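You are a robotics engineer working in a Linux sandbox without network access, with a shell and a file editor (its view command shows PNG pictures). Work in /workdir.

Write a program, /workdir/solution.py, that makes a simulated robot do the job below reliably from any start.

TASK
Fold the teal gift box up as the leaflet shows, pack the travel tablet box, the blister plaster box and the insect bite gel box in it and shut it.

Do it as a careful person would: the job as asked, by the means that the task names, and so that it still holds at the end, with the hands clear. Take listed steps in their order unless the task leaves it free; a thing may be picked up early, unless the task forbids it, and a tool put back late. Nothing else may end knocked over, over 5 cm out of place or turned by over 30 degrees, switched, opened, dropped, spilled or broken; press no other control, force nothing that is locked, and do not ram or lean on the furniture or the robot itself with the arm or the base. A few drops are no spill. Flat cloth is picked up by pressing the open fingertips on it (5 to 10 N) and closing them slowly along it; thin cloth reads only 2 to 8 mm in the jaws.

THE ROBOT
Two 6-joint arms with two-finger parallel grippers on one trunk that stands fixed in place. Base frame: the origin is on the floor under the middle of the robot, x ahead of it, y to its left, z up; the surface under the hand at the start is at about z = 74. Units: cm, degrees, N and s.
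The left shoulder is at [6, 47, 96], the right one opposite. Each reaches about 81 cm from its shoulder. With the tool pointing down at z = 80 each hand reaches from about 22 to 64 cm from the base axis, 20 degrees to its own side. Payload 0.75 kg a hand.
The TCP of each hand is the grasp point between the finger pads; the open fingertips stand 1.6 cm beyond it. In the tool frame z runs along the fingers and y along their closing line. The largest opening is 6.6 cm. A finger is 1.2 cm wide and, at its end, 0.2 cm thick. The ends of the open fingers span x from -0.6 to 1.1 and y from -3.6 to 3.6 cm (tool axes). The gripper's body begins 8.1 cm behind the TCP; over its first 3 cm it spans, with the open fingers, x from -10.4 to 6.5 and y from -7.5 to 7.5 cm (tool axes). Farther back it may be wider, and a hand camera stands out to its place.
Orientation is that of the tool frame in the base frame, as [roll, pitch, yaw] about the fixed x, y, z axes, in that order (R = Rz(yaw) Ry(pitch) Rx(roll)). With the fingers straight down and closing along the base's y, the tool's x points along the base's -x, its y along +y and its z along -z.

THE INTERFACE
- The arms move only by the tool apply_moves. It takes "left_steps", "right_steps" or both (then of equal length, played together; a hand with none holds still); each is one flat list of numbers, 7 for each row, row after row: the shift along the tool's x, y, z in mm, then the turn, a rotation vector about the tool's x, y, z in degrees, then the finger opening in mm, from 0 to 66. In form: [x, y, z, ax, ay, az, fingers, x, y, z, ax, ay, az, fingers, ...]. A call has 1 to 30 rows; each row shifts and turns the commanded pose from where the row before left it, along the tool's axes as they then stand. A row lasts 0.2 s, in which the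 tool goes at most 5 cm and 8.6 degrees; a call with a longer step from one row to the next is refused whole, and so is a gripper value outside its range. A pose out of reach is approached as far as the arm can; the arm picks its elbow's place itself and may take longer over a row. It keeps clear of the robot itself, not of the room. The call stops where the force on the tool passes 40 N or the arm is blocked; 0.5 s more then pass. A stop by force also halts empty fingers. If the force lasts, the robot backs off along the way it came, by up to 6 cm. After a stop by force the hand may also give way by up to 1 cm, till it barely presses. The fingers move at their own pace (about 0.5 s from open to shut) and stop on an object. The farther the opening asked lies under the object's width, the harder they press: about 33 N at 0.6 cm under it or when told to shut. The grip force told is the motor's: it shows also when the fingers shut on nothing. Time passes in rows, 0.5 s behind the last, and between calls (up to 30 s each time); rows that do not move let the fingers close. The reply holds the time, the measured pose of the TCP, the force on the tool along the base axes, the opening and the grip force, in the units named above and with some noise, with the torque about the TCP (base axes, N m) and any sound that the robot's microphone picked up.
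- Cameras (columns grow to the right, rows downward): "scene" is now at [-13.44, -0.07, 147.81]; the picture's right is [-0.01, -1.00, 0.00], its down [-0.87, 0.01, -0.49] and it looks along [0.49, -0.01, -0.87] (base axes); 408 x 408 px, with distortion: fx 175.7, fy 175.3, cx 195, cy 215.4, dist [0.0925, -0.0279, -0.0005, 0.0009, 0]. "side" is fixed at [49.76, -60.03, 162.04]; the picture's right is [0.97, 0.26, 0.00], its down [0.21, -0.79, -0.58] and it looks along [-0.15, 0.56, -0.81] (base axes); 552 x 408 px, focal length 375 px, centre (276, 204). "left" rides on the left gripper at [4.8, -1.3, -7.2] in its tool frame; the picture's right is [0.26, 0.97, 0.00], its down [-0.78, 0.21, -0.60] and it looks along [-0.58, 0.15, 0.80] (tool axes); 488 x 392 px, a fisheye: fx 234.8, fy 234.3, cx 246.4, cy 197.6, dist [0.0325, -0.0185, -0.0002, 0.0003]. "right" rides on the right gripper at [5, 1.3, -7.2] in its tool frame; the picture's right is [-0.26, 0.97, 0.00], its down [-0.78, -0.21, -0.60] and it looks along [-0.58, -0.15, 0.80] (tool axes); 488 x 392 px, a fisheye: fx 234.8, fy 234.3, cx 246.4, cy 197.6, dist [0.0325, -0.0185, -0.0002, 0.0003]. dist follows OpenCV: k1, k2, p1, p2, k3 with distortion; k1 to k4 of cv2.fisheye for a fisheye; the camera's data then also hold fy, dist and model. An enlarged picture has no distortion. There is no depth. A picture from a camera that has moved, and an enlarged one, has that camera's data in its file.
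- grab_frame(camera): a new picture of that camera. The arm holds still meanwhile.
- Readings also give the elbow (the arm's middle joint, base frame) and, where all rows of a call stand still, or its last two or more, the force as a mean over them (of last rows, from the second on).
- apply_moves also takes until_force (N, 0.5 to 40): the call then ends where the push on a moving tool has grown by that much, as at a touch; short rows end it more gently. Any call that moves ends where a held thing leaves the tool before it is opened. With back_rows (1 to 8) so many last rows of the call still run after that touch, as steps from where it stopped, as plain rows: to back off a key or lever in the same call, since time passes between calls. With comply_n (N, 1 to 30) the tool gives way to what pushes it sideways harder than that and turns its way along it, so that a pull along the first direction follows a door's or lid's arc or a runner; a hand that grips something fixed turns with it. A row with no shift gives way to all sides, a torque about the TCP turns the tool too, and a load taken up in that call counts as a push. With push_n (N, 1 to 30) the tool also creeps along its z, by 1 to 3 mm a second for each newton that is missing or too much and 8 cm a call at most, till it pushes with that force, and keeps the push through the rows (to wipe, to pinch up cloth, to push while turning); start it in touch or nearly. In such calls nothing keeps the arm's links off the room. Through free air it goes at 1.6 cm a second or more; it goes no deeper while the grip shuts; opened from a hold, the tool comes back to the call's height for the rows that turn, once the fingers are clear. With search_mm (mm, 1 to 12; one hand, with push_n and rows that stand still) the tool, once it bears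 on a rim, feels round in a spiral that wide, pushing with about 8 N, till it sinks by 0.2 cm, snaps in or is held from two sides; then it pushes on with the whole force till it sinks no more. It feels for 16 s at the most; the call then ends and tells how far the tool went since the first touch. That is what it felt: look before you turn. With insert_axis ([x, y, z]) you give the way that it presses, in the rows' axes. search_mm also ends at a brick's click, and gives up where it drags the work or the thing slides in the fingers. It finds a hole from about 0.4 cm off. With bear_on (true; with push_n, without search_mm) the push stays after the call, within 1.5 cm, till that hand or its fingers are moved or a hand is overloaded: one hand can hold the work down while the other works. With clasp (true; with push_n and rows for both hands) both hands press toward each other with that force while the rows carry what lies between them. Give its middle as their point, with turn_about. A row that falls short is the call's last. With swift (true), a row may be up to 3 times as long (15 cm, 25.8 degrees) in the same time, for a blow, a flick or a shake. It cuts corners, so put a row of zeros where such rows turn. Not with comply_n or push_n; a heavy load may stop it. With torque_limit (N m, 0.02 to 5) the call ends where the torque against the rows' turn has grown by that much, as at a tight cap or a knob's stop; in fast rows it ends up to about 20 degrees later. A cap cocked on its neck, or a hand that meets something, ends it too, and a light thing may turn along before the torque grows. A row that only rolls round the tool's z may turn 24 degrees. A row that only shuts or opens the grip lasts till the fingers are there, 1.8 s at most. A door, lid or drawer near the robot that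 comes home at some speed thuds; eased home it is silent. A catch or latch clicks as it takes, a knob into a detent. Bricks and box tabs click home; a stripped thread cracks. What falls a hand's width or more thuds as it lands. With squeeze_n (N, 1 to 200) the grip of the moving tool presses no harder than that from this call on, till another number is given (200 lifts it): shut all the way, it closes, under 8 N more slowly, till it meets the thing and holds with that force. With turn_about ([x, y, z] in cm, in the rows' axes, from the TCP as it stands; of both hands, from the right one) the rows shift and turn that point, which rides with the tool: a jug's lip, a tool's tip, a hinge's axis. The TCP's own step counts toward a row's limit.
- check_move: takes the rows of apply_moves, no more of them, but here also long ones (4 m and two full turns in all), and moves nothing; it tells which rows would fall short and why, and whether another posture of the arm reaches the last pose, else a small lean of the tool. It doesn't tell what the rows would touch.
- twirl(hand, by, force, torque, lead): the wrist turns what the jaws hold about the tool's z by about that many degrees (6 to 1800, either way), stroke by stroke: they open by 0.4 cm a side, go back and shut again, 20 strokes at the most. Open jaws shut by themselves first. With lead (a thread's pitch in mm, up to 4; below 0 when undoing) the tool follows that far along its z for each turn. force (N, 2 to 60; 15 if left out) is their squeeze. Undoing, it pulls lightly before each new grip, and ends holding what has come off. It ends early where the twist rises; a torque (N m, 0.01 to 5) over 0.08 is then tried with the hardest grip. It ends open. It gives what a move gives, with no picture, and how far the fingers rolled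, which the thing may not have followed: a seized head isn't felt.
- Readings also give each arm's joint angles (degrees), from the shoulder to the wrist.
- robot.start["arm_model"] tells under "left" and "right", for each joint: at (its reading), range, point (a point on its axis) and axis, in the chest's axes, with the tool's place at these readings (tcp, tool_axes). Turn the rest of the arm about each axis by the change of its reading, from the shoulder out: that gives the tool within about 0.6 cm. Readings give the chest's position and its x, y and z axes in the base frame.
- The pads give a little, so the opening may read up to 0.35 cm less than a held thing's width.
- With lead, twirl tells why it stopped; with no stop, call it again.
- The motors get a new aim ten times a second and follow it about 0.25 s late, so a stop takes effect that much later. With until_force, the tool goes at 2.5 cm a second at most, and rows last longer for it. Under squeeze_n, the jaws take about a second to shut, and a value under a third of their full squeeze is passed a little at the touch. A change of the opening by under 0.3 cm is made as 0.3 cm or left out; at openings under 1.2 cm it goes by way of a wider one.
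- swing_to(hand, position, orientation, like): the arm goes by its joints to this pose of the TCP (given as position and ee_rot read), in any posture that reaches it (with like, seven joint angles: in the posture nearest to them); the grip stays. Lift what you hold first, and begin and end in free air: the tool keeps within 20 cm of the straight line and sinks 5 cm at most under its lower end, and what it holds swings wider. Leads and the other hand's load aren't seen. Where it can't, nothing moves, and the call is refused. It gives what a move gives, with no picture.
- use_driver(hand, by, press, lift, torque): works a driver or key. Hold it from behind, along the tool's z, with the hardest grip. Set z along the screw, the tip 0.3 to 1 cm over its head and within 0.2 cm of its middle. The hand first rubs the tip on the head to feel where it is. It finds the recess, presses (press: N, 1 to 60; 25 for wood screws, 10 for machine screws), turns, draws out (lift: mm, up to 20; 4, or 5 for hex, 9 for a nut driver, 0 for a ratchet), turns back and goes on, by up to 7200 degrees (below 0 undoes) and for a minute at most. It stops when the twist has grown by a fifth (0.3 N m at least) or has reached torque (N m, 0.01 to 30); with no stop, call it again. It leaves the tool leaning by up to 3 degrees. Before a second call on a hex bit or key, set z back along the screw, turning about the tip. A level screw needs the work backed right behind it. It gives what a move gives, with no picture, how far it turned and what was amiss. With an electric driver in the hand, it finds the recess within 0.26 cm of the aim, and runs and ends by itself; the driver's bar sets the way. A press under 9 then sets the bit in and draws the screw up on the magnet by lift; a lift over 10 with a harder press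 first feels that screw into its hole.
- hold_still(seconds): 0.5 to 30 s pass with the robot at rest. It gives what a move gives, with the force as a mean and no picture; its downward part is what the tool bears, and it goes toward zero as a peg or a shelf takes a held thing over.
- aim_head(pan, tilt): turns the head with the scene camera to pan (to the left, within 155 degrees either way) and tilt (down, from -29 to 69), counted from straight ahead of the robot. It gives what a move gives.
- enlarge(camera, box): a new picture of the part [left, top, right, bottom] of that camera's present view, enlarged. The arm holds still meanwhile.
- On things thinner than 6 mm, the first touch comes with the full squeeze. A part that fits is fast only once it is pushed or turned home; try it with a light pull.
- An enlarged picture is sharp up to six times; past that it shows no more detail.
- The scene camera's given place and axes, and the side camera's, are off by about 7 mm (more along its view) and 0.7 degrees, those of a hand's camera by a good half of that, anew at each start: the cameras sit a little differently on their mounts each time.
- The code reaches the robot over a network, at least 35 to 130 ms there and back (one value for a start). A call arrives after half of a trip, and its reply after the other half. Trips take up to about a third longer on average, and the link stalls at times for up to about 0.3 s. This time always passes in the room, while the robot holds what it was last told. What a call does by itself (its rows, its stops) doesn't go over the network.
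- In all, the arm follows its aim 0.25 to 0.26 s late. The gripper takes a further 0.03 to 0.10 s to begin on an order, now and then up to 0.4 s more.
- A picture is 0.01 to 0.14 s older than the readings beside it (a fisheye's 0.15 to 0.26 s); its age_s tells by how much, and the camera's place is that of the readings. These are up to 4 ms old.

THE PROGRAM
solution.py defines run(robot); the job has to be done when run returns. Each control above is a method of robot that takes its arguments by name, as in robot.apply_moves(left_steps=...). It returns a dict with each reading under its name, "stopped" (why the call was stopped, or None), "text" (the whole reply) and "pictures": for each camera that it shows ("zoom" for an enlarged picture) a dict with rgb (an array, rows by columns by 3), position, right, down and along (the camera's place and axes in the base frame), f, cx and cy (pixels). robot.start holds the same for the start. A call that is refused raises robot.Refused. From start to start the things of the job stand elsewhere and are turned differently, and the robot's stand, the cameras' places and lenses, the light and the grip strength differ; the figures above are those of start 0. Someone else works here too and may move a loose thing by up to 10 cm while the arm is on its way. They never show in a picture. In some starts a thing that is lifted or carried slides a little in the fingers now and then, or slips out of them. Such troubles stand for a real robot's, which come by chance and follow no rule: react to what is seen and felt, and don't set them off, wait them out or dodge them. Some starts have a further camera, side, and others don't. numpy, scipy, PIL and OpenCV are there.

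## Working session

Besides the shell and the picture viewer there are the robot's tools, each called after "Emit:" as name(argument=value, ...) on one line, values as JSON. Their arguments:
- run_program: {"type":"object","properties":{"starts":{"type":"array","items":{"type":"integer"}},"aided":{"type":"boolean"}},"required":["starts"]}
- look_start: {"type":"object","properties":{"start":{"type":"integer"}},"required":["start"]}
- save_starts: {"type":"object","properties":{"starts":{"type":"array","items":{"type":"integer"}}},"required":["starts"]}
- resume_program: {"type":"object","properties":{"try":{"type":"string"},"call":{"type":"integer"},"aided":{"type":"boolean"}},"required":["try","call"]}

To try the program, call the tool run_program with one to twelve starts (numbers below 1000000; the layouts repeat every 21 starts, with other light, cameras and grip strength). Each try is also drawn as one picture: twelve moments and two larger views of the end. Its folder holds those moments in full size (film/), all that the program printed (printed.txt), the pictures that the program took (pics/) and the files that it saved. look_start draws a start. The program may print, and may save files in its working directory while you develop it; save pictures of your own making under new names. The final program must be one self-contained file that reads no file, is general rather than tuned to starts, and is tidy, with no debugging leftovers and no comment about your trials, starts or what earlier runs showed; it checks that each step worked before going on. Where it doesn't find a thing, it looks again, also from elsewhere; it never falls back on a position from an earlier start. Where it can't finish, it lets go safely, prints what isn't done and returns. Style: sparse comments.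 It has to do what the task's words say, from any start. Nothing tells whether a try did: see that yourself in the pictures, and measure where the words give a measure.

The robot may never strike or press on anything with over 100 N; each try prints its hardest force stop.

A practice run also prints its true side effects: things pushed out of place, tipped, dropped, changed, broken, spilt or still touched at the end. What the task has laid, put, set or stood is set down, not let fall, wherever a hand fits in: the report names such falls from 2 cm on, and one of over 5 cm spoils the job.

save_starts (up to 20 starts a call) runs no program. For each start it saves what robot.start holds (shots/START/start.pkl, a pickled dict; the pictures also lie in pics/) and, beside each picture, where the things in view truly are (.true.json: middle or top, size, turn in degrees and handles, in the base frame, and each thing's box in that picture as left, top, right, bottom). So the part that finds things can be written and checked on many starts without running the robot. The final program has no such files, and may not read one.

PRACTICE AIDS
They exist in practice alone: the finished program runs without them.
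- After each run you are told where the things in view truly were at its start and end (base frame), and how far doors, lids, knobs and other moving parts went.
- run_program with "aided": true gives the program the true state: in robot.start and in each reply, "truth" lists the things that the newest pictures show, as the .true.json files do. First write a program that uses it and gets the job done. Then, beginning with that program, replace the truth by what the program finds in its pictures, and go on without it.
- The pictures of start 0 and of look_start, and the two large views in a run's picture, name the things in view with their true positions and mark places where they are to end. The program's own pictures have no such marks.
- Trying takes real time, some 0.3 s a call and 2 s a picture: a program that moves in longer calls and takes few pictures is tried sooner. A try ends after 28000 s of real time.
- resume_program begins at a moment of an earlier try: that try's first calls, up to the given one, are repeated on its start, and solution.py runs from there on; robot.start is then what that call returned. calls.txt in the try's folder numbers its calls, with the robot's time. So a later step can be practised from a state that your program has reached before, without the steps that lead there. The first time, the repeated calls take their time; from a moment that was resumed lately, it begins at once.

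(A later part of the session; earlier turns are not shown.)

Emit:
run_program(starts=[2100,2101,2102,2103,2104,2105,2106,2107,2108,2109,2110,2111])

```text
start 2100: the program ran to its end; ended at 1143 s after 560 calls; force stops 0; side effects: none; picture: runs/082_start2100/film.png
truly, at the start (base frame, cm): teal gift box middle [38.7, 1.0, 74.1], turned 152.0 degrees; travel tablet box middle [56.6, 23.7, 74.9], turned -24.0 degrees; teal gift box inside top [38.7, 0.9, 74.3], turned 152.0 degrees; blister plaster box middle [52.3, 39.0, 74.8], turned 78.0 degrees; insect bite gel box middle [39.5, -39.9, 75.0], turned -15.0 degrees; teal gift box back wall middle [34.1, -7.9, 74.1], turned to -0.0 degrees (shut 90.0, open 0.0); teal gift box lid middle [29.6, -16.3, 74.1], turned to -0.0 degrees (shut 90.0, open 0.0); teal gift box left lid wing middle [38.3, -21.3, 74.1], turned to 0.0 degrees (shut 90.0, open 0.0); teal gift box left back ear middle [43.9, -13.0, 74.1], turned to 0.0 degrees (shut 90.0, open 0.0); teal gift box right lid wing middle [20.6, -11.9, 74.1], turned to 0.0 degrees (shut 90.0, open 0.0); teal gift box right back ear middle [24.3, -2.7, 74.1], turned to 0.0 degrees (shut 90.0, open 0.0); teal gift box lid flap middle [25.4, -24.4, 74.1], turned to 0.0 degrees (shut 90.0, open 0.0); teal gift box left side middle [48.5, -4.1, 74.1], turned to 0.0 degrees (shut 90.0, open 0.0); teal gift box right side middle [28.9, 6.2, 74.1], turned to 0.0 degrees (shut 90.0, open 0.0); teal gift box right front ear middle [33.7, 15.2, 74.1], turned to -0.0 degrees (shut 90.0, open 0.0); teal gift box front wall middle [43.4, 9.9, 74.1], turned to -0.0 degrees (shut 90.0, open 0.0)
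truly, at the end (base frame, cm): teal gift box middle [42.2, 3.2, 74.1], turned 178.0 degrees; travel tablet box middle [37.4, 3.2, 75.2], turned -93.0 degrees; teal gift box inside top [42.2, 3.1, 74.3], turned 178.0 degrees; blister plaster box middle [46.7, 2.7, 75.1], turned -92.0 degrees; insect bite gel box middle [41.9, 3.5, 75.3], turned 87.0 degrees; teal gift box wall top middle [42.5, 10.6, 78.9], turned to 91.4 degrees (shut 90.0, open 0.0); teal gift box right front ear middle [36.9, 10.8, 76.5], turned to 89.6 degrees (shut 90.0, open 0.0); teal gift box front wall middle [42.5, 10.9, 76.6], turned to 89.4 degrees (shut 90.0, open 0.0); teal gift box inner wall middle [42.5, 10.2, 76.6], turned to 87.8 degrees (shut 90.0, open 0.0); teal gift box lid flap middle [42.5, 9.7, 77.0], turned to 86.8 degrees (shut 90.0, open 0.0); teal gift box left front ear middle [48.2, 10.3, 76.5], turned to 89.6 degrees (shut 90.0, open 0.0); zinc capsule box middle [41.9, -84.1, 111.0], turned -90.0 degrees; teal gift box back wall middle [41.9, -4.5, 76.6], turned to 87.4 degrees (shut 90.0, open 0.0); camomile tea box middle [42.5, -84.5, 84.0], turned -90.0 degrees; teal gift box right back ear middle [36.0, -3.9, 76.5], turned to 89.5 degrees (shut 90.0, open 0.0); teal gift box right side middle [33.6, 3.6, 76.6], turned to 91.5 degrees (shut 90.0, open 0.0)
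truly, parts that move: teal gift box back wall turns from 90 (shut) to 0 (open) degrees: -0 at the start, -0 to 90.6 on the way, 87.4 at the end; teal gift box lid turns from 90 (shut) to 0 (open) degrees: -0 at the start, -7.4 to 92.8 on the way, 92.8 at the end; teal gift box left lid wing turns from 90 (shut) to 0 (open) degrees: 0 at the start, -0.5 to 172 on the way, 94.4 at the end; teal gift box left back ear turns from 90 (shut) to 0 (open) degrees: 0 at the start, -64.9 to 167 on the way, 89.5 at the end; teal gift box right lid wing turns from 90 (shut) to 0 (open) degrees: 0 at the start, 0 to 172 on the way, 94.3 at the end; teal gift box right back ear turns from 90 (shut) to 0 (open) degrees: 0 at the start, -75.9 to 171.5 on the way, 89.5 at the end; teal gift box lid flap turns from 90 (shut) to 0 (open) degrees: 0 at the start, -26.8 to 104.1 on the way, 86.8 at the end; teal gift box left side turns from 90 (shut) to 0 (open) degrees: 0 at the start, 0 to 158.9 on the way, 91.5 at the end
The gift box is folded, packed and shut.

start 2101: the program ran to its end; ended at 1252 s after 608 calls; force stops 0; side effects: none; picture: runs/082_start2101/film.png
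truly, at the start (base frame, cm): teal gift box middle [42.4, 13.4, 74.1], turned 159.0 degrees; travel tablet box middle [35.6, 54.2, 74.9], turned 132.0 degrees; teal gift box inside top [42.4, 13.2, 74.3], turned 159.0 degrees; blister plaster box middle [57.5, 41.5, 74.8], turned 110.0 degrees; insect bite gel box middle [49.1, -31.0, 75.0], turned -4.0 degrees; teal gift box right lid wing middle [25.8, -1.5, 74.1], turned to 0.0 degrees (shut 90.0, open 0.0); teal gift box lid middle [35.3, -4.9, 74.1], turned to -0.0 degrees (shut 90.0, open 0.0); teal gift box right back ear middle [28.5, 8.1, 74.1], turned to 0.0 degrees (shut 90.0, open 0.0); teal gift box back wall middle [38.7, 4.0, 74.1], turned to -0.0 degrees (shut 90.0, open 0.0); teal gift box lid flap middle [32.0, -13.4, 74.1], turned to 0.0 degrees (shut 90.0, open 0.0); teal gift box left lid wing middle [44.5, -8.8, 74.1], turned to 0.0 degrees (shut 90.0, open 0.0); teal gift box right side middle [32.1, 17.4, 74.1], turned to 0.0 degrees (shut 90.0, open 0.0); teal gift box left back ear middle [49.1, 0.0, 74.1], turned to 0.0 degrees (shut 90.0, open 0.0); teal gift box right front ear middle [35.8, 26.9, 74.1], turned to -0.0 degrees (shut 90.0, open 0.0); teal gift box left side middle [52.7, 9.4, 74.1], turned to 0.0 degrees (shut 90.0, open 0.0); teal gift box inner wall middle [48.1, 27.8, 74.1], turned to 0.0 degrees (shut 90.0, open 0.0)
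truly, at the end (base frame, cm): teal gift box middle [42.1, 3.3, 74.1], turned 177.0 degrees; travel tablet box middle [37.0, 2.7, 75.2], turned 86.0 degrees; teal gift box inside top [42.0, 3.1, 74.3], turned 177.0 degrees; blister plaster box middle [46.3, 2.9, 75.1], turned 87.0 degrees; insect bite gel box middle [41.7, 3.3, 75.3], turned 87.0 degrees; zinc capsule box middle [41.9, -74.1, 111.0], turned -90.0 degrees; camomile tea box middle [42.5, -74.5, 84.0], turned -90.0 degrees; camomile tea box middle [49.8, -74.5, 84.0], turned -90.0 degrees; teal gift box wall top middle [42.4, 10.7, 79.0], turned to 90.0 degrees (shut 90.0, open 0.0); teal gift box right front ear middle [36.7, 10.9, 76.6], turned to 89.6 degrees (shut 90.0, open 0.0); teal gift box front wall middle [42.4, 11.0, 76.6], turned to 89.4 degrees (shut 90.0, open 0.0); teal gift box inner wall middle [42.4, 10.3, 76.6], turned to 89.2 degrees (shut 90.0, open 0.0); teal gift box lid flap middle [42.4, 9.8, 76.9], turned to 86.8 degrees (shut 90.0, open 0.0); teal gift box left front ear middle [48.1, 10.4, 76.5], turned to 89.6 degrees (shut 90.0, open 0.0); teal gift box back wall middle [41.7, -4.4, 76.6], turned to 87.4 degrees (shut 90.0, open 0.0); teal gift box right back ear middle [35.7, -3.7, 76.6], turned to 89.4 degrees (shut 90.0, open 0.0)
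truly, parts that move: teal gift box right lid wing turns from 90 (shut) to 0 (open) degrees: 0 at the start, 0 to 172 on the way, 94 at the end; teal gift box lid turns from 90 (shut) to 0 (open) degrees: -0 at the start, -8.4 to 92.9 on the way, 92.8 at the end; teal gift box right back ear turns from 90 (shut) to 0 (open) degrees: 0 at the start, -33 to 161.8 on the way, 89.4 at the end; teal gift box back wall turns from 90 (shut) to 0 (open) degrees: -0 at the start, -0 to 90.6 on the way, 87.4 at the end; teal gift box lid flap turns from 90 (shut) to 0 (open) degrees: 0 at the start, -26.3 to 102.9 on the way, 86.8 at the end; teal gift box left lid wing turns from 90 (shut) to 0 (open) degrees: 0 at the start, -0.5 to 172 on the way, 94.5 at the end; teal gift box right side turns from 90 (shut) to 0 (open) degrees: 0 at the start, 0 to 148.2 on the way, 89.2 at the end; teal gift box left back ear turns from 90 (shut) to 0 (open) degrees: 0 at the start, -63.7 to 172 on the way, 89.4 at the end
The gift box is folded, packed and shut.

start 2102: the program ran to its end; ended at 1108 s after 554 calls; force stops 0; side effects: none; picture: runs/082_start2102/film.png
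truly, at the start (base frame, cm): teal gift box middle [46.1, -2.9, 74.1], turned -172.0 degrees; travel tablet box middle [46.4, 24.7, 74.9], turned -97.0 degrees; teal gift box inside top [46.1, -3.1, 74.3], turned -172.0 degrees; blister plaster box middle [56.5, 35.2, 74.8], turned 12.0 degrees; insect bite gel box middle [62.9, -39.7, 75.0], turned 103.0 degrees; teal gift box inner wall middle [43.9, 12.5, 74.1], turned to 0.0 degrees (shut 90.0, open 0.0); teal gift box wall top middle [44.3, 9.8, 74.1], turned to -0.0 degrees (shut 90.0, open 0.0); teal gift box right front ear middle [33.7, 5.7, 74.1], turned to -0.0 degrees (shut 90.0, open 0.0); teal gift box right back ear middle [36.5, -14.4, 74.1], turned to 0.0 degrees (shut 90.0, open 0.0); teal gift box front wall middle [44.7, 7.1, 74.1], turned to -0.0 degrees (shut 90.0, open 0.0); teal gift box right side middle [35.1, -4.4, 74.1], turned to 0.0 degrees (shut 90.0, open 0.0); teal gift box right lid wing middle [38.9, -24.0, 74.1], turned to 0.0 degrees (shut 90.0, open 0.0); teal gift box left front ear middle [55.6, 8.8, 74.1], turned to -0.0 degrees (shut 90.0, open 0.0); teal gift box back wall middle [47.4, -12.9, 74.1], turned to -0.0 degrees (shut 90.0, open 0.0); teal gift box lid middle [48.8, -22.3, 74.1], turned to 0.0 degrees (shut 90.0, open 0.0); teal gift box left side middle [57.0, -1.4, 74.1], turned to 0.0 degrees (shut 90.0, open 0.0)
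truly, at the end (base frame, cm): teal gift box middle [42.4, 2.2, 74.1], turned 177.0 degrees; travel tablet box middle [37.4, 2.2, 75.2], turned -94.0 degrees; teal gift box inside top [42.4, 2.0, 74.3], turned 177.0 degrees; blister plaster box middle [46.9, 1.7, 75.1], turned -94.0 degrees; insect bite gel box middle [42.2, 1.7, 75.3], turned -94.0 degrees; face cream pot middle [47.7, 76.7, 110.9], turned -81.0 degrees; teal gift box wall top middle [42.8, 9.5, 79.0], turned to 90.3 degrees (shut 90.0, open 0.0); teal gift box right front ear middle [37.1, 9.8, 76.6], turned to 89.6 degrees (shut 90.0, open 0.0); teal gift box front wall middle [42.8, 9.8, 76.6], turned to 89.4 degrees (shut 90.0, open 0.0); teal gift box inner wall middle [42.8, 9.1, 76.6], turned to 89.1 degrees (shut 90.0, open 0.0); teal gift box lid flap middle [42.8, 8.7, 77.0], turned to 86.7 degrees (shut 90.0, open 0.0); teal gift box left front ear middle [48.5, 9.2, 76.5], turned to 89.6 degrees (shut 90.0, open 0.0); teal gift box back wall middle [41.9, -5.6, 76.6], turned to 87.4 degrees (shut 90.0, open 0.0); teal gift box right back ear middle [36.0, -4.8, 76.5], turned to 89.4 degrees (shut 90.0, open 0.0); teal gift box left back ear middle [47.8, -5.5, 76.5], turned to 89.5 degrees (shut 90.0, open 0.0)
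truly, parts that move: teal gift box inner wall turns from 90 (shut) to 0 (open) degrees: 0 at the start, 0 to 109.6 on the way, 89.1 at the end; teal gift box wall top turns from 90 (shut) to 0 (open) degrees: -0 at the start, -0 to 98.3 on the way, 90.3 at the end; teal gift box right front ear turns from 90 (shut) to 0 (open) degrees: -0 at the start, -71.9 to 163.6 on the way, 89.6 at the end; teal gift box right back ear turns from 90 (shut) to 0 (open) degrees: 0 at the start, -71.8 to 168.5 on the way, 89.4 at the end; teal gift box front wall turns from 90 (shut) to 0 (open) degrees: -0 at the start, -0.1 to 90.5 on the way, 89.4 at the end; teal gift box right side turns from 90 (shut) to 0 (open) degrees: 0 at the start, 0 to 159.1 on the way, 90 at the end; teal gift box right lid wing turns from 90 (shut) to 0 (open) degrees: 0 at the start, 0 to 172 on the way, 94.2 at the end; teal gift box left front ear turns from 90 (shut) to 0 (open) degrees: -0 at the start, -71.9 to 164.6 on the way, 89.6 at the end
Trouble in packing the travel tablet box: the travel tablet box is not in the jaws
The gift box is folded, packed and shut.

start 2103: the program ran to its end; ended at 1116 s after 557 calls; force stops 0; side effects: none; picture: runs/082_start2103/film.png
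truly, at the start (base frame, cm): teal gift box middle [49.6, 5.2, 74.1], turned 169.0 degrees; travel tablet box middle [47.6, 35.7, 74.9], turned 79.0 degrees; teal gift box inside top [49.5, 5.0, 74.3], turned 169.0 degrees; blister plaster box middle [66.0, 35.6, 74.8], turned -155.0 degrees; insect bite gel box middle [61.5, -34.4, 75.0], turned -118.0 degrees; teal gift box right lid wing middle [35.9, -12.4, 74.1], turned to 0.0 degrees (shut 90.0, open 0.0); teal gift box lid middle [45.8, -14.1, 74.1], turned to 0.0 degrees (shut 90.0, open 0.0); teal gift box lid flap middle [44.0, -23.0, 74.1], turned to 0.0 degrees (shut 90.0, open 0.0); teal gift box right back ear middle [36.8, -2.5, 74.1], turned to 0.0 degrees (shut 90.0, open 0.0); teal gift box back wall middle [47.6, -4.7, 74.1], turned to -0.0 degrees (shut 90.0, open 0.0); teal gift box left lid wing middle [55.6, -16.3, 74.1], turned to 0.0 degrees (shut 90.0, open 0.0); teal gift box left back ear middle [58.5, -6.8, 74.1], turned to 0.0 degrees (shut 90.0, open 0.0); teal gift box right side middle [38.7, 7.3, 74.1], turned to 0.0 degrees (shut 90.0, open 0.0); teal gift box right front ear middle [40.7, 17.4, 74.1], turned to -0.0 degrees (shut 90.0, open 0.0); teal gift box left side middle [60.4, 3.1, 74.1], turned to 0.0 degrees (shut 90.0, open 0.0); teal gift box wall top middle [52.0, 17.8, 74.1], turned to -0.0 degrees (shut 90.0, open 0.0)
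truly, at the end (base frame, cm): teal gift box middle [42.3, 10.7, 74.1], turned 178.0 degrees; travel tablet box middle [37.4, 9.6, 75.2], turned 87.0 degrees; teal gift box inside top [42.3, 10.5, 74.3], turned 178.0 degrees; blister plaster box middle [47.0, 9.5, 75.1], turned 87.0 degrees; insect bite gel box middle [42.3, 10.2, 75.3], turned -93.0 degrees; teal gift box wall top middle [42.5, 18.1, 78.9], turned to 91.2 degrees (shut 90.0, open 0.0); teal gift box right front ear middle [36.9, 18.3, 76.5], turned to 89.6 degrees (shut 90.0, open 0.0); teal gift box front wall middle [42.5, 18.4, 76.6], turned to 89.4 degrees (shut 90.0, open 0.0); teal gift box inner wall middle [42.5, 17.7, 76.6], turned to 88.0 degrees (shut 90.0, open 0.0); teal gift box left front ear middle [48.2, 17.8, 76.5], turned to 89.6 degrees (shut 90.0, open 0.0); teal gift box right side middle [33.7, 11.0, 76.6], turned to 91.4 degrees (shut 90.0, open 0.0); teal gift box lid flap middle [41.8, -3.5, 92.8], turned to 52.5 degrees (shut 90.0, open 0.0); camomile tea box middle [47.5, -79.5, 84.0], turned -90.0 degrees; teal gift box left side middle [50.9, 10.4, 76.6], turned to 90.4 degrees (shut 90.0, open 0.0); teal gift box lid middle [41.8, -2.5, 84.4], turned to 25.8 degrees (shut 90.0, open 0.0); camomile tea box middle [54.8, -79.5, 84.0], turned -90.0 degrees
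truly, parts that move: teal gift box right lid wing turns from 90 (shut) to 0 (open) degrees: 0 at the start, 0 to 172 on the way, 95.3 at the end; teal gift box lid turns from 90 (shut) to 0 (open) degrees: 0 at the start, -10.4 to 56.6 on the way, 25.8 at the end; teal gift box lid flap turns from 90 (shut) to 0 (open) degrees: 0 at the start, -24.7 to 103.3 on the way, 52.5 at the end; teal gift box right back ear turns from 90 (shut) to 0 (open) degrees: 0 at the start, -72.7 to 170.9 on the way, 90.8 at the end; teal gift box back wall turns from 90 (shut) to 0 (open) degrees: -0 at the start, -0 to 90.5 on the way, 52.1 at the end; teal gift box left lid wing turns from 90 (shut) to 0 (open) degrees: 0 at the start, 0 to 172 on the way, 94.7 at the end; teal gift box left back ear turns from 90 (shut) to 0 (open) degrees: 0 at the start, -63.3 to 169 on the way, 89.8 at the end; teal gift box right side turns from 90 (shut) to 0 (open) degrees: 0 at the start, 0 to 159.3 on the way, 91.4 at the end
Gave up at: finding the gift box. Not done: shutting the lid.

start 2104: the program ran to its end; ended at 1264 s after 630 calls; force stops 1, the hardest at 40 N; side effects: none; picture: runs/082_start2104/film.png
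truly, at the start (base frame, cm): teal gift box middle [48.9, 2.4, 74.1], turned 177.0 degrees; travel tablet box middle [44.0, 29.1, 74.9], turned 67.0 degrees; teal gift box inside top [48.9, 2.3, 74.3], turned 177.0 degrees; blister plaster box middle [67.9, 20.1, 74.8], turned 62.0 degrees; insect bite gel box middle [49.2, -40.9, 75.0], turned -48.0 degrees; teal gift box right lid wing middle [38.0, -17.0, 74.1], turned to 0.0 degrees (shut 90.0, open 0.0); teal gift box lid middle [48.0, -17.2, 74.1], turned to 0.0 degrees (shut 90.0, open 0.0); teal gift box right back ear middle [37.5, -7.1, 74.1], turned to 0.0 degrees (shut 90.0, open 0.0); teal gift box lid flap middle [47.6, -26.3, 74.1], turned to 0.0 degrees (shut 90.0, open 0.0); teal gift box back wall middle [48.5, -7.6, 74.1], turned to -0.0 degrees (shut 90.0, open 0.0); teal gift box right front ear middle [38.4, 13.2, 74.1], turned to -0.0 degrees (shut 90.0, open 0.0); teal gift box left lid wing middle [58.1, -17.9, 74.1], turned to 0.0 degrees (shut 90.0, open 0.0); teal gift box right side middle [37.9, 3.0, 74.1], turned to 0.0 degrees (shut 90.0, open 0.0); teal gift box left back ear middle [59.5, -8.1, 74.1], turned to 0.0 degrees (shut 90.0, open 0.0); teal gift box front wall middle [49.4, 12.5, 74.1], turned to -0.0 degrees (shut 90.0, open 0.0); teal gift box wall top middle [49.5, 15.2, 74.1], turned to -0.0 degrees (shut 90.0, open 0.0)
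truly, at the end (base frame, cm): teal gift box middle [44.1, 3.7, 74.1], turned 177.0 degrees; travel tablet box middle [39.3, 3.4, 75.2], turned 86.0 degrees; teal gift box inside top [44.1, 3.5, 74.3], turned 177.0 degrees; blister plaster box middle [48.7, 3.0, 75.1], turned -93.0 degrees; insect bite gel box middle [44.0, 3.3, 75.3], turned 88.0 degrees; face cream pot middle [52.7, 71.7, 110.9], turned -81.0 degrees; teal gift box wall top middle [44.5, 11.1, 79.0], turned to 85.6 degrees (shut 90.0, open 0.0); teal gift box right front ear middle [38.8, 11.3, 76.5], turned to 89.6 degrees (shut 90.0, open 0.0); teal gift box front wall middle [44.5, 11.4, 76.6], turned to 89.4 degrees (shut 90.0, open 0.0); teal gift box inner wall middle [44.5, 10.7, 76.6], turned to 93.5 degrees (shut 90.0, open 0.0); teal gift box lid flap middle [44.4, 10.2, 77.0], turned to 86.9 degrees (shut 90.0, open 0.0); teal gift box left front ear middle [50.1, 10.8, 76.5], turned to 89.6 degrees (shut 90.0, open 0.0); teal gift box right side middle [35.5, 4.1, 76.6], turned to 90.5 degrees (shut 90.0, open 0.0); teal gift box right lid wing middle [36.1, 3.7, 77.1], turned to 94.5 degrees (shut 90.0, open 0.0); teal gift box lid middle [44.1, 3.0, 78.9], turned to 92.6 degrees (shut 90.0, open 0.0); teal gift box back wall middle [43.7, -4.0, 76.6], turned to 87.4 degrees (shut 90.0, open 0.0)
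truly, parts that move: teal gift box right lid wing turns from 90 (shut) to 0 (open) degrees: 0 at the start, 0 to 172 on the way, 94.5 at the end; teal gift box lid turns from 90 (shut) to 0 (open) degrees: 0 at the start, -0.6 to 92.7 on the way, 92.6 at the end; teal gift box right back ear turns from 90 (shut) to 0 (open) degrees: 0 at the start, -73.8 to 160.8 on the way, 89.4 at the end; teal gift box lid flap turns from 90 (shut) to 0 (open) degrees: 0 at the start, -27.8 to 103.3 on the way, 86.9 at the end; teal gift box back wall turns from 90 (shut) to 0 (open) degrees: -0 at the start, -0 to 90.5 on the way, 87.4 at the end; teal gift box right front ear turns from 90 (shut) to 0 (open) degrees: -0 at the start, -73.9 to 170.9 on the way, 89.6 at the end; teal gift box left lid wing turns from 90 (shut) to 0 (open) degrees: 0 at the start, -0.3 to 172 on the way, 94.6 at the end; teal gift box right side turns from 90 (shut) to 0 (open) degrees: 0 at the start, 0 to 159.6 on the way, 90.5 at the end
Trouble in folding a side up: stopped in row 6 (left hand): the force on the tool passed its limit at 40 N (the readings are from after the stop); the commanded pose is now the measured one
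The gift box is folded, packed and shut.

start 2105: the program ran to its end; ended at 1145 s after 543 calls; force stops 0; side effects: none; picture: runs/082_start2105/film.png
truly, at the start (base frame, cm): teal gift box middle [38.8, 5.7, 74.1], turned -174.0 degrees; travel tablet box middle [44.7, 31.7, 74.9], turned 88.0 degrees; teal gift box inside top [38.8, 5.5, 74.3], turned -174.0 degrees; blister plaster box middle [60.3, 36.1, 74.8], turned 69.0 degrees; insect bite gel box middle [46.9, -33.7, 75.0], turned -110.0 degrees; teal gift box right back ear middle [28.8, -5.4, 74.1], turned to 0.0 degrees (shut 90.0, open 0.0); teal gift box right lid wing middle [30.7, -15.1, 74.1], turned to 0.0 degrees (shut 90.0, open 0.0); teal gift box back wall middle [39.8, -4.4, 74.1], turned to -0.0 degrees (shut 90.0, open 0.0); teal gift box lid middle [40.7, -13.9, 74.1], turned to 0.0 degrees (shut 90.0, open 0.0); teal gift box right side middle [27.8, 4.6, 74.1], turned to 0.0 degrees (shut 90.0, open 0.0); teal gift box lid flap middle [41.6, -22.9, 74.1], turned to 0.0 degrees (shut 90.0, open 0.0); teal gift box left lid wing middle [50.7, -13.2, 74.1], turned to 0.0 degrees (shut 90.0, open 0.0); teal gift box left back ear middle [50.8, -3.2, 74.1], turned to 0.0 degrees (shut 90.0, open 0.0); teal gift box inner wall middle [37.3, 21.1, 74.1], turned to 0.0 degrees (shut 90.0, open 0.0); teal gift box wall top middle [37.5, 18.4, 74.1], turned to -0.0 degrees (shut 90.0, open 0.0); teal gift box front wall middle [37.8, 15.7, 74.1], turned to -0.0 degrees (shut 90.0, open 0.0)
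truly, at the end (base frame, cm): teal gift box middle [42.0, 10.8, 74.1], turned -179.0 degrees; travel tablet box middle [37.1, 8.9, 75.2], turned 91.0 degrees; teal gift box inside top [42.0, 10.6, 74.3], turned -179.0 degrees; blister plaster box middle [46.3, 9.5, 75.1], turned -90.0 degrees; insect bite gel box middle [41.7, 10.3, 75.3], turned -89.0 degrees; teal gift box wall top middle [41.8, 18.2, 78.9], turned to 91.2 degrees (shut 90.0, open 0.0); teal gift box right front ear middle [36.1, 18.0, 76.5], turned to 89.6 degrees (shut 90.0, open 0.0); teal gift box front wall middle [41.8, 18.5, 76.6], turned to 89.4 degrees (shut 90.0, open 0.0); teal gift box inner wall middle [41.8, 17.8, 76.6], turned to 87.9 degrees (shut 90.0, open 0.0); teal gift box left front ear middle [47.6, 18.3, 76.6], turned to 89.6 degrees (shut 90.0, open 0.0); teal gift box right side middle [33.4, 10.6, 76.6], turned to 91.1 degrees (shut 90.0, open 0.0); teal gift box lid flap middle [42.3, -3.6, 92.8], turned to 53.1 degrees (shut 90.0, open 0.0); teal gift box left side middle [50.7, 11.0, 76.6], turned to 89.4 degrees (shut 90.0, open 0.0); face cream pot middle [42.7, 81.7, 110.9], turned -81.0 degrees; teal gift box lid middle [42.3, -2.5, 84.4], turned to 25.0 degrees (shut 90.0, open 0.0); camomile tea box middle [42.5, -84.5, 84.0], turned -90.0 degrees
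truly, parts that move: teal gift box right back ear turns from 90 (shut) to 0 (open) degrees: 0 at the start, -71.2 to 167.1 on the way, 89.7 at the end; teal gift box right lid wing turns from 90 (shut) to 0 (open) degrees: 0 at the start, 0 to 172 on the way, 94.7 at the end; teal gift box back wall turns from 90 (shut) to 0 (open) degrees: -0 at the start, -0 to 90.6 on the way, 52.1 at the end; teal gift box lid turns from 90 (shut) to 0 (open) degrees: 0 at the start, -7.1 to 55.2 on the way, 25 at the end; teal gift box right side turns from 90 (shut) to 0 (open) degrees: 0 at the start, 0 to 158.9 on the way, 91.1 at the end; teal gift box lid flap turns from 90 (shut) to 0 (open) degrees: 0 at the start, -26.5 to 104 on the way, 53.1 at the end; teal gift box left lid wing turns from 90 (shut) to 0 (open) degrees: 0 at the start, -0.1 to 172 on the way, 95.2 at the end; teal gift box left back ear turns from 90 (shut) to 0 (open) degrees: 0 at the start, -64.8 to 172 on the way, 92.2 at the end
Gave up at: finding the gift box. Not done: shutting the lid.

start 2106: the program ran to its end; ended at 1298 s after 662 calls; force stops 0; side effects: none; picture: runs/082_start2106/film.png
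truly, at the start (base frame, cm): teal gift box middle [38.4, 3.2, 74.1], turned 169.0 degrees; travel tablet box middle [64.1, 24.3, 74.9], turned 79.0 degrees; teal gift box inside top [38.4, 3.0, 74.3], turned 169.0 degrees; blister plaster box middle [49.1, 29.3, 74.8], turned 139.0 degrees; insect bite gel box middle [41.0, -32.7, 75.0], turned -138.0 degrees; teal gift box wall top middle [40.9, 15.8, 74.1], turned to -0.0 degrees (shut 90.0, open 0.0); teal gift box inner wall middle [41.4, 18.4, 74.1], turned to 0.0 degrees (shut 90.0, open 0.0); teal gift box front wall middle [40.4, 13.1, 74.1], turned to -0.0 degrees (shut 90.0, open 0.0); teal gift box right front ear middle [29.6, 15.4, 74.1], turned to -0.0 degrees (shut 90.0, open 0.0); teal gift box back wall middle [36.4, -6.7, 74.1], turned to -0.0 degrees (shut 90.0, open 0.0); teal gift box lid middle [34.6, -16.0, 74.1], turned to -0.0 degrees (shut 90.0, open 0.0); teal gift box right back ear middle [25.6, -4.5, 74.1], turned to 0.0 degrees (shut 90.0, open 0.0); teal gift box left front ear middle [51.2, 11.1, 74.1], turned to -0.0 degrees (shut 90.0, open 0.0); teal gift box right lid wing middle [24.7, -14.4, 74.1], turned to 0.0 degrees (shut 90.0, open 0.0); teal gift box left back ear middle [47.3, -8.8, 74.1], turned to 0.0 degrees (shut 90.0, open 0.0); teal gift box right side middle [27.6, 5.4, 74.1], turned to 0.0 degrees (shut 90.0, open 0.0)
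truly, at the end (base frame, cm): teal gift box middle [41.6, 3.5, 74.1], turned 177.0 degrees; travel tablet box middle [36.5, 3.6, 75.2], turned 85.0 degrees; teal gift box inside top [41.6, 3.4, 74.3], turned 177.0 degrees; blister plaster box middle [46.3, 3.0, 75.1], turned 89.0 degrees; insect bite gel box middle [41.3, 3.7, 75.3], turned -93.0 degrees; teal gift box wall top middle [41.9, 10.9, 79.0], turned to 90.0 degrees (shut 90.0, open 0.0); teal gift box right front ear middle [36.2, 11.1, 76.5], turned to 89.6 degrees (shut 90.0, open 0.0); teal gift box front wall middle [41.9, 11.2, 76.6], turned to 89.4 degrees (shut 90.0, open 0.0); teal gift box inner wall middle [41.9, 10.5, 76.6], turned to 89.5 degrees (shut 90.0, open 0.0); teal gift box lid flap middle [41.9, 10.1, 76.8], turned to 85.9 degrees (shut 90.0, open 0.0); teal gift box left front ear middle [47.7, 10.6, 76.6], turned to 89.6 degrees (shut 90.0, open 0.0); teal gift box back wall middle [41.3, -4.2, 76.6], turned to 87.4 degrees (shut 90.0, open 0.0); teal gift box right back ear middle [35.4, -3.5, 76.5], turned to 89.4 degrees (shut 90.0, open 0.0); camomile tea box middle [42.5, -84.5, 84.0], turned -90.0 degrees; teal gift box right side middle [33.0, 3.9, 76.6], turned to 90.5 degrees (shut 90.0, open 0.0); teal gift box right lid wing middle [33.5, 3.5, 77.0], turned to 94.0 degrees (shut 90.0, open 0.0)
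truly, parts that move: teal gift box wall top turns from 90 (shut) to 0 (open) degrees: -0 at the start, -0.1 to 98.4 on the way, 90 at the end; teal gift box inner wall turns from 90 (shut) to 0 (open) degrees: 0 at the start, -0.1 to 108.3 on the way, 89.5 at the end; teal gift box front wall turns from 90 (shut) to 0 (open) degrees: -0 at the start, -0.1 to 90.5 on the way, 89.4 at the end; teal gift box right front ear turns from 90 (shut) to 0 (open) degrees: -0 at the start, -74.8 to 162.2 on the way, 89.6 at the end; teal gift box back wall turns from 90 (shut) to 0 (open) degrees: -0 at the start, -0 to 90.5 on the way, 87.4 at the end; teal gift box lid turns from 90 (shut) to 0 (open) degrees: -0 at the start, -11.6 to 93.5 on the way, 93.5 at the end; teal gift box right back ear turns from 90 (shut) to 0 (open) degrees: 0 at the start, -74.7 to 167.4 on the way, 89.4 at the end; teal gift box left front ear turns from 90 (shut) to 0 (open) degrees: -0 at the start, -71.3 to 166 on the way, 89.6 at the end
The gift box is folded, packed and shut.

start 2107: the program ran to its end; ended at 1209 s after 598 calls; force stops 0; side effects: none; picture: runs/082_start2107/film.png
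truly, at the start (base frame, cm): teal gift box middle [47.1, -2.2, 74.1], turned 172.0 degrees; travel tablet box middle [47.0, 28.6, 74.9], turned 33.0 degrees; teal gift box inside top [47.1, -2.4, 74.3], turned 172.0 degrees; blister plaster box middle [63.7, 27.2, 74.8], turned 64.0 degrees; insect bite gel box middle [69.9, -42.5, 75.0], turned 100.0 degrees; teal gift box right back ear middle [34.8, -10.6, 74.1], turned to 0.0 degrees (shut 90.0, open 0.0); teal gift box right lid wing middle [34.4, -20.5, 74.1], turned to 0.0 degrees (shut 90.0, open 0.0); teal gift box back wall middle [45.7, -12.2, 74.1], turned to -0.0 degrees (shut 90.0, open 0.0); teal gift box lid middle [44.4, -21.6, 74.1], turned to -0.0 degrees (shut 90.0, open 0.0); teal gift box right side middle [36.2, -0.6, 74.1], turned to -0.0 degrees (shut 90.0, open 0.0); teal gift box right front ear middle [37.7, 9.5, 74.1], turned to -0.0 degrees (shut 90.0, open 0.0); teal gift box lid flap middle [43.1, -30.6, 74.1], turned to 0.0 degrees (shut 90.0, open 0.0); teal gift box inner wall middle [49.3, 13.2, 74.1], turned to 0.0 degrees (shut 90.0, open 0.0); teal gift box wall top middle [49.0, 10.5, 74.1], turned to -0.0 degrees (shut 90.0, open 0.0); teal gift box front wall middle [48.6, 7.8, 74.1], turned to -0.0 degrees (shut 90.0, open 0.0); teal gift box left lid wing middle [54.2, -23.4, 74.1], turned to 0.0 degrees (shut 90.0, open 0.0)
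truly, at the end (base frame, cm): teal gift box middle [44.1, 3.9, 74.1], turned -180.0 degrees; travel tablet box middle [39.4, 3.6, 75.2], turned -90.0 degrees; teal gift box inside top [44.1, 3.8, 74.3], turned -180.0 degrees; blister plaster box middle [48.7, 3.5, 75.1], turned -90.0 degrees; insect bite gel box middle [44.2, 3.6, 75.3], turned -90.0 degrees; teal gift box wall top middle [44.1, 11.3, 79.0], turned to 89.8 degrees (shut 90.0, open 0.0); teal gift box right front ear middle [38.3, 11.3, 76.6], turned to 89.6 degrees (shut 90.0, open 0.0); teal gift box front wall middle [44.1, 11.6, 76.6], turned to 89.4 degrees (shut 90.0, open 0.0); teal gift box inner wall middle [44.1, 10.9, 76.6], turned to 89.4 degrees (shut 90.0, open 0.0); teal gift box lid flap middle [44.1, 10.5, 77.0], turned to 86.8 degrees (shut 90.0, open 0.0); teal gift box left front ear middle [49.8, 11.3, 76.6], turned to 89.6 degrees (shut 90.0, open 0.0); teal gift box right side middle [35.4, 3.9, 76.6], turned to 89.3 degrees (shut 90.0, open 0.0); teal gift box right lid wing middle [36.0, 3.5, 77.1], turned to 93.8 degrees (shut 90.0, open 0.0); teal gift box right back ear middle [38.1, -3.4, 76.6], turned to 89.4 degrees (shut 90.0, open 0.0); teal gift box lid middle [44.1, 3.2, 78.9], turned to 92.7 degrees (shut 90.0, open 0.0); teal gift box back wall middle [44.1, -3.8, 76.6], turned to 87.4 degrees (shut 90.0, open 0.0)
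truly, parts that move: teal gift box right back ear turns from 90 (shut) to 0 (open) degrees: 0 at the start, -33 to 160 on the way, 89.4 at the end; teal gift box right lid wing turns from 90 (shut) to 0 (open) degrees: 0 at the start, -0.2 to 172 on the way, 93.8 at the end; teal gift box back wall turns from 90 (shut) to 0 (open) degrees: -0 at the start, -0 to 90.5 on the way, 87.4 at the end; teal gift box lid turns from 90 (shut) to 0 (open) degrees: -0 at the start, -6.7 to 92.8 on the way, 92.7 at the end; teal gift box right side turns from 90 (shut) to 0 (open) degrees: -0 at the start, -0 to 148.4 on the way, 89.3 at the end; teal gift box right front ear turns from 90 (shut) to 0 (open) degrees: -0 at the start, -33.1 to 170.8 on the way, 89.6 at the end; teal gift box lid flap turns from 90 (shut) to 0 (open) degrees: 0 at the start, -26.9 to 103.9 on the way, 86.8 at the end; teal gift box inner wall turns from 90 (shut) to 0 (open) degrees: 0 at the start, 0 to 109.4 on the way, 89.4 at the end
The gift box is folded, packed and shut.

start 2108: the program ran to its end; ended at 1103 s after 545 calls; force stops 0; side effects: none; picture: runs/082_start2108/film.png
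truly, at the start (base frame, cm): teal gift box middle [41.1, 15.3, 74.1], turned -174.0 degrees; travel tablet box middle [52.0, 39.9, 74.9], turned 135.0 degrees; teal gift box inside top [41.2, 15.1, 74.3], turned -174.0 degrees; blister plaster box middle [45.3, 52.2, 74.8], turned -141.0 degrees; insect bite gel box middle [39.3, -27.1, 75.0], turned -64.0 degrees; teal gift box right back ear middle [31.2, 4.2, 74.1], turned to 0.0 degrees (shut 90.0, open 0.0); teal gift box right lid wing middle [33.2, -5.6, 74.1], turned to 0.0 degrees (shut 90.0, open 0.0); teal gift box back wall middle [42.2, 5.2, 74.1], turned to -0.0 degrees (shut 90.0, open 0.0); teal gift box lid middle [43.2, -4.3, 74.1], turned to 0.0 degrees (shut 90.0, open 0.0); teal gift box right side middle [30.1, 14.1, 74.1], turned to 0.0 degrees (shut 90.0, open 0.0); teal gift box lid flap middle [44.1, -13.3, 74.1], turned to 0.0 degrees (shut 90.0, open 0.0); teal gift box left lid wing middle [53.2, -3.5, 74.1], turned to 0.0 degrees (shut 90.0, open 0.0); teal gift box right front ear middle [29.1, 24.3, 74.1], turned to -0.0 degrees (shut 90.0, open 0.0); teal gift box left back ear middle [53.2, 6.4, 74.1], turned to 0.0 degrees (shut 90.0, open 0.0); teal gift box inner wall middle [39.5, 30.7, 74.1], turned to 0.0 degrees (shut 90.0, open 0.0); teal gift box wall top middle [39.8, 28.0, 74.1], turned to -0.0 degrees (shut 90.0, open 0.0)
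truly, at the end (base frame, cm): teal gift box middle [41.5, 3.5, 74.1], turned 177.0 degrees; travel tablet box middle [36.7, 3.6, 75.2], turned 86.0 degrees; teal gift box inside top [41.5, 3.4, 74.3], turned 177.0 degrees; blister plaster box middle [46.0, 2.6, 75.1], turned 86.0 degrees; insect bite gel box middle [41.3, 3.3, 75.3], turned -95.0 degrees; camomile tea box middle [42.5, -74.5, 84.0], turned -90.0 degrees; camomile tea box middle [49.8, -74.5, 84.0], turned -90.0 degrees; teal gift box wall top middle [41.9, 10.9, 79.0], turned to 90.3 degrees (shut 90.0, open 0.0); teal gift box front wall middle [41.9, 11.2, 76.6], turned to 89.4 degrees (shut 90.0, open 0.0); teal gift box inner wall middle [41.9, 10.5, 76.6], turned to 88.9 degrees (shut 90.0, open 0.0); teal gift box lid flap middle [41.9, 10.0, 77.0], turned to 86.9 degrees (shut 90.0, open 0.0); teal gift box left front ear middle [47.6, 10.5, 76.6], turned to 89.6 degrees (shut 90.0, open 0.0); teal gift box back wall middle [41.0, -4.2, 76.6], turned to 87.4 degrees (shut 90.0, open 0.0); teal gift box right back ear middle [35.1, -3.4, 76.6], turned to 89.4 degrees (shut 90.0, open 0.0); teal gift box right side middle [32.8, 4.1, 76.6], turned to 89.3 degrees (shut 90.0, open 0.0); teal gift box right lid wing middle [33.4, 3.6, 77.1], turned to 94.0 degrees (shut 90.0, open 0.0)
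truly, parts that move: teal gift box right back ear turns from 90 (shut) to 0 (open) degrees: 0 at the start, -36.9 to 167 on the way, 89.4 at the end; teal gift box right lid wing turns from 90 (shut) to 0 (open) degrees: 0 at the start, -0.1 to 172 on the way, 94 at the end; teal gift box back wall turns from 90 (shut) to 0 (open) degrees: -0 at the start, -0 to 90.6 on the way, 87.4 at the end; teal gift box lid turns from 90 (shut) to 0 (open) degrees: 0 at the start, -11.9 to 92.8 on the way, 92.7 at the end; teal gift box right side turns from 90 (shut) to 0 (open) degrees: 0 at the start, 0 to 149.3 on the way, 89.3 at the end; teal gift box lid flap turns from 90 (shut) to 0 (open) degrees: 0 at the start, -23.8 to 103.7 on the way, 86.9 at the end; teal gift box left lid wing turns from 90 (shut) to 0 (open) degrees: 0 at the start, -0.3 to 172 on the way, 94.5 at the end; teal gift box right front ear turns from 90 (shut) to 0 (open) degrees: -0 at the start, -37 to 168 on the way, 89.6 at the end
The gift box is folded, packed and shut.

start 2109: the program ran to its end; ended at 1161 s after 572 calls; force stops 0; side effects: none; picture: runs/082_start2109/film.png
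truly, at the start (base frame, cm): teal gift box middle [44.6, -1.8, 74.1], turned 170.0 degrees; travel tablet box middle [43.4, 26.3, 74.9], turned 157.0 degrees; teal gift box inside top [44.6, -2.0, 74.3], turned 170.0 degrees; blister plaster box middle [58.4, 19.7, 74.8], turned 138.0 degrees; insect bite gel box middle [65.8, -37.4, 75.0], turned -162.0 degrees; teal gift box right back ear middle [31.9, -9.7, 74.1], turned to 0.0 degrees (shut 90.0, open 0.0); teal gift box right lid wing middle [31.2, -19.6, 74.1], turned to 0.0 degrees (shut 90.0, open 0.0); teal gift box back wall middle [42.8, -11.7, 74.1], turned to -0.0 degrees (shut 90.0, open 0.0); teal gift box right side middle [33.7, 0.2, 74.1], turned to 0.0 degrees (shut 90.0, open 0.0); teal gift box lid middle [41.1, -21.1, 74.1], turned to -0.0 degrees (shut 90.0, open 0.0); teal gift box right front ear middle [35.6, 10.2, 74.1], turned to -0.0 degrees (shut 90.0, open 0.0); teal gift box inner wall middle [47.4, 13.4, 74.1], turned to 0.0 degrees (shut 90.0, open 0.0); teal gift box wall top middle [46.9, 10.8, 74.1], turned to -0.0 degrees (shut 90.0, open 0.0); teal gift box lid flap middle [39.4, -30.1, 74.1], turned to 0.0 degrees (shut 90.0, open 0.0); teal gift box left back ear middle [53.7, -13.7, 74.1], turned to 0.0 degrees (shut 90.0, open 0.0); teal gift box front wall middle [46.4, 8.1, 74.1], turned to -0.0 degrees (shut 90.0, open 0.0)
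truly, at the end (base frame, cm): teal gift box middle [41.9, 3.0, 74.1], turned 177.0 degrees; travel tablet box middle [37.1, 2.5, 75.2], turned 86.0 degrees; teal gift box inside top [41.9, 2.8, 74.3], turned 177.0 degrees; blister plaster box middle [46.2, 2.4, 75.1], turned 86.0 degrees; insect bite gel box middle [41.7, 2.9, 75.3], turned -94.0 degrees; face cream pot middle [47.7, 66.7, 110.9], turned -81.0 degrees; teal gift box wall top middle [42.4, 10.4, 78.9], turned to 91.5 degrees (shut 90.0, open 0.0); teal gift box right front ear middle [36.7, 10.7, 76.5], turned to 89.6 degrees (shut 90.0, open 0.0); teal gift box front wall middle [42.4, 10.7, 76.6], turned to 89.5 degrees (shut 90.0, open 0.0); teal gift box inner wall middle [42.4, 10.0, 76.6], turned to 89.0 degrees (shut 90.0, open 0.0); teal gift box lid flap middle [42.3, 9.6, 76.9], turned to 85.4 degrees (shut 90.0, open 0.0); teal gift box left front ear middle [48.0, 10.0, 76.5], turned to 89.6 degrees (shut 90.0, open 0.0); teal gift box right side middle [33.3, 3.5, 76.6], turned to 90.4 degrees (shut 90.0, open 0.0); teal gift box right lid wing middle [33.8, 3.1, 77.1], turned to 93.8 degrees (shut 90.0, open 0.0); teal gift box lid middle [41.9, 2.3, 78.9], turned to 92.8 degrees (shut 90.0, open 0.0); teal gift box back wall middle [41.5, -4.7, 76.6], turned to 87.4 degrees (shut 90.0, open 0.0)
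truly, parts that move: teal gift box right back ear turns from 90 (shut) to 0 (open) degrees: 0 at the start, -69.4 to 172 on the way, 89.4 at the end; teal gift box right lid wing turns from 90 (shut) to 0 (open) degrees: 0 at the start, 0 to 172 on the way, 93.8 at the end; teal gift box back wall turns from 90 (shut) to 0 (open) degrees: -0 at the start, -0 to 90.6 on the way, 87.4 at the end; teal gift box right side turns from 90 (shut) to 0 (open) degrees: 0 at the start, 0 to 158.3 on the way, 90.4 at the end; teal gift box lid turns from 90 (shut) to 0 (open) degrees: -0 at the start, -4.7 to 92.8 on the way, 92.8 at the end; teal gift box right front ear turns from 90 (shut) to 0 (open) degrees: -0 at the start, -69.5 to 163.1 on the way, 89.6 at the end; teal gift box inner wall turns from 90 (shut) to 0 (open) degrees: 0 at the start, 0 to 109.5 on the way, 89 at the end; teal gift box wall top turns from 90 (shut) to 0 (open) degrees: -0 at the start, -0 to 97.9 on the way, 91.5 at the end
The gift box is folded, packed and shut.

start 2110: the program ran to its end; ended at 1195 s after 576 calls; force stops 0; side effects: none; picture: runs/082_start2110/film.png
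truly, at the start (base frame, cm): teal gift box middle [48.0, -17.0, 74.1], turned -4.0 degrees; travel tablet box middle [30.6, 6.5, 74.9], turned -72.0 degrees; teal gift box inside top [48.0, -16.9, 74.3], turned -4.0 degrees; blister plaster box middle [54.9, 25.5, 74.8], turned -36.0 degrees; insect bite gel box middle [42.1, -48.4, 75.0], turned -82.0 degrees; teal gift box inner wall middle [47.0, -32.5, 74.1], turned to 0.0 degrees (shut 90.0, open 0.0); teal gift box wall top middle [47.1, -29.8, 74.1], turned to -0.0 degrees (shut 90.0, open 0.0); teal gift box front wall middle [47.3, -27.1, 74.1], turned to -0.0 degrees (shut 90.0, open 0.0); teal gift box right front ear middle [58.3, -28.0, 74.1], turned to -0.0 degrees (shut 90.0, open 0.0); teal gift box left front ear middle [36.3, -26.5, 74.1], turned to -0.0 degrees (shut 90.0, open 0.0); teal gift box left lid wing middle [39.3, 3.5, 74.1], turned to 0.0 degrees (shut 90.0, open 0.0); teal gift box right side middle [59.1, -17.8, 74.1], turned to 0.0 degrees (shut 90.0, open 0.0); teal gift box left side middle [37.0, -16.3, 74.1], turned to 0.0 degrees (shut 90.0, open 0.0); teal gift box left back ear middle [37.7, -6.3, 74.1], turned to 0.0 degrees (shut 90.0, open 0.0); teal gift box lid middle [49.3, 2.5, 74.1], turned to 0.0 degrees (shut 90.0, open 0.0); teal gift box lid flap middle [49.9, 11.6, 74.1], turned to 0.0 degrees (shut 90.0, open 0.0)
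truly, at the end (base frame, cm): teal gift box middle [42.5, -3.7, 74.1], turned 5.0 degrees; travel tablet box middle [37.7, -3.8, 75.2], turned -86.0 degrees; teal gift box inside top [42.4, -3.6, 74.3], turned 5.0 degrees; blister plaster box middle [47.1, -2.9, 75.1], turned -85.0 degrees; insect bite gel box middle [42.4, -3.4, 75.3], turned 95.0 degrees; teal gift box wall top middle [43.0, -11.1, 78.9], turned to 90.9 degrees (shut 90.0, open 0.0); teal gift box left front ear middle [37.3, -11.5, 76.6], turned to 89.6 degrees (shut 90.0, open 0.0); teal gift box front wall middle [43.1, -11.4, 76.6], turned to 89.4 degrees (shut 90.0, open 0.0); teal gift box inner wall middle [43.0, -10.7, 76.6], turned to 88.3 degrees (shut 90.0, open 0.0); teal gift box lid flap middle [43.0, -10.2, 77.0], turned to 86.8 degrees (shut 90.0, open 0.0); teal gift box left side middle [33.8, -4.4, 76.6], turned to 89.3 degrees (shut 90.0, open 0.0); teal gift box left lid wing middle [34.4, -4.0, 77.1], turned to 94.9 degrees (shut 90.0, open 0.0); teal gift box back wall middle [41.8, 4.0, 76.6], turned to 87.4 degrees (shut 90.0, open 0.0); teal gift box lid middle [42.4, -3.0, 78.9], turned to 92.7 degrees (shut 90.0, open 0.0); teal gift box left back ear middle [35.9, 3.1, 76.6], turned to 89.4 degrees (shut 90.0, open 0.0)
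truly, parts that move: teal gift box inner wall turns from 90 (shut) to 0 (open) degrees: 0 at the start, 0 to 108.5 on the way, 88.3 at the end; teal gift box wall top turns from 90 (shut) to 0 (open) degrees: -0 at the start, -0 to 97.7 on the way, 90.9 at the end; teal gift box front wall turns from 90 (shut) to 0 (open) degrees: -0 at the start, -0.1 to 90.5 on the way, 89.4 at the end; teal gift box right front ear turns from 90 (shut) to 0 (open) degrees: -0 at the start, -72.4 to 164.2 on the way, 89.6 at the end; teal gift box left front ear turns from 90 (shut) to 0 (open) degrees: -0 at the start, -33.8 to 167.6 on the way, 89.6 at the end; teal gift box left lid wing turns from 90 (shut) to 0 (open) degrees: 0 at the start, 0 to 172 on the way, 94.9 at the end; teal gift box right side turns from 90 (shut) to 0 (open) degrees: 0 at the start, 0 to 159 on the way, 91.4 at the end; teal gift box left side turns from 90 (shut) to 0 (open) degrees: 0 at the start, 0 to 148.5 on the way, 89.3 at the end
The gift box is folded, packed and shut.

start 2111: the program ran to its end; ended at 1233 s after 600 calls; force stops 1, the hardest at 40 N; side effects: none; picture: runs/082_start2111/film.png
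truly, at the start (base frame, cm): teal gift box middle [44.7, 2.2, 74.1], turned 150.0 degrees; travel tablet box middle [41.5, 29.5, 74.9], turned -120.0 degrees; teal gift box inside top [44.6, 2.1, 74.3], turned 150.0 degrees; blister plaster box middle [56.2, 25.4, 74.8], turned 54.0 degrees; insect bite gel box middle [48.9, -33.2, 75.0], turned 56.0 degrees; teal gift box right front ear middle [40.2, 16.6, 74.1], turned to -0.0 degrees (shut 90.0, open 0.0); teal gift box right lid wing middle [26.0, -10.1, 74.1], turned to 0.0 degrees (shut 90.0, open 0.0); teal gift box right back ear middle [30.1, -1.0, 74.1], turned to 0.0 degrees (shut 90.0, open 0.0); teal gift box right side middle [35.1, 7.7, 74.1], turned to 0.0 degrees (shut 90.0, open 0.0); teal gift box lid middle [34.9, -14.8, 74.1], turned to -0.0 degrees (shut 90.0, open 0.0); teal gift box back wall middle [39.7, -6.5, 74.1], turned to -0.0 degrees (shut 90.0, open 0.0); teal gift box front wall middle [49.7, 11.0, 74.1], turned to -0.0 degrees (shut 90.0, open 0.0); teal gift box wall top middle [51.0, 13.3, 74.1], turned to -0.0 degrees (shut 90.0, open 0.0); teal gift box inner wall middle [52.4, 15.7, 74.1], turned to -0.0 degrees (shut 90.0, open 0.0); teal gift box lid flap middle [30.4, -22.7, 74.1], turned to 0.0 degrees (shut 90.0, open 0.0); teal gift box left lid wing middle [43.4, -20.1, 74.1], turned to 0.0 degrees (shut 90.0, open 0.0)
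truly, at the end (base frame, cm): teal gift box middle [40.4, 3.2, 74.1], turned 176.0 degrees; travel tablet box middle [35.9, 2.9, 75.2], turned 86.0 degrees; teal gift box inside top [40.4, 3.0, 74.3], turned 176.0 degrees; blister plaster box middle [45.1, 2.5, 75.1], turned -94.0 degrees; insect bite gel box middle [40.5, 3.1, 75.3], turned 86.0 degrees; teal gift box wall top middle [40.9, 10.5, 79.0], turned to 90.3 degrees (shut 90.0, open 0.0); face cream pot middle [47.7, 76.7, 110.9], turned -81.0 degrees; teal gift box right front ear middle [35.2, 10.9, 76.6], turned to 89.6 degrees (shut 90.0, open 0.0); teal gift box front wall middle [41.0, 10.8, 76.6], turned to 89.4 degrees (shut 90.0, open 0.0); teal gift box inner wall middle [40.9, 10.1, 76.6], turned to 88.9 degrees (shut 90.0, open 0.0); teal gift box lid flap middle [40.9, 9.7, 77.0], turned to 86.8 degrees (shut 90.0, open 0.0); teal gift box left front ear middle [46.6, 10.1, 76.5], turned to 89.6 degrees (shut 90.0, open 0.0); teal gift box back wall middle [39.9, -4.6, 76.6], turned to 87.4 degrees (shut 90.0, open 0.0); teal gift box right back ear middle [34.0, -3.8, 76.5], turned to 89.4 degrees (shut 90.0, open 0.0); teal gift box lid middle [40.4, 2.5, 78.9], turned to 92.7 degrees (shut 90.0, open 0.0); teal gift box right side middle [31.8, 3.8, 76.6], turned to 89.9 degrees (shut 90.0, open 0.0)
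truly, parts that move: teal gift box right front ear turns from 90 (shut) to 0 (open) degrees: -0 at the start, -69.3 to 161.2 on the way, 89.6 at the end; teal gift box right lid wing turns from 90 (shut) to 0 (open) degrees: 0 at the start, 0 to 172 on the way, 93.8 at the end; teal gift box right back ear turns from 90 (shut) to 0 (open) degrees: 0 at the start, -69.2 to 170.6 on the way, 89.4 at the end; teal gift box right side turns from 90 (shut) to 0 (open) degrees: 0 at the start, 0 to 158.3 on the way, 89.9 at the end; teal gift box lid turns from 90 (shut) to 0 (open) degrees: -0 at the start, -13.9 to 92.7 on the way, 92.7 at the end; teal gift box back wall turns from 90 (shut) to 0 (open) degrees: -0 at the start, -0 to 90.6 on the way, 87.4 at the end; teal gift box front wall turns from 90 (shut) to 0 (open) degrees: -0 at the start, -0.1 to 90.5 on the way, 89.4 at the end; teal gift box wall top turns from 90 (shut) to 0 (open) degrees: -0 at the start, -0.1 to 97.6 on the way, 90.3 at the end
Trouble in rolling the front wall into its slots: stopped in row 2 (left hand): the force on the tool passed its limit at 40 N (the readings are from after the stop); the commanded pose is now the measured one
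Trouble in packing the travel tablet box: the travel tablet box is not in the jaws
The gift box is folded, packed and shut.
```

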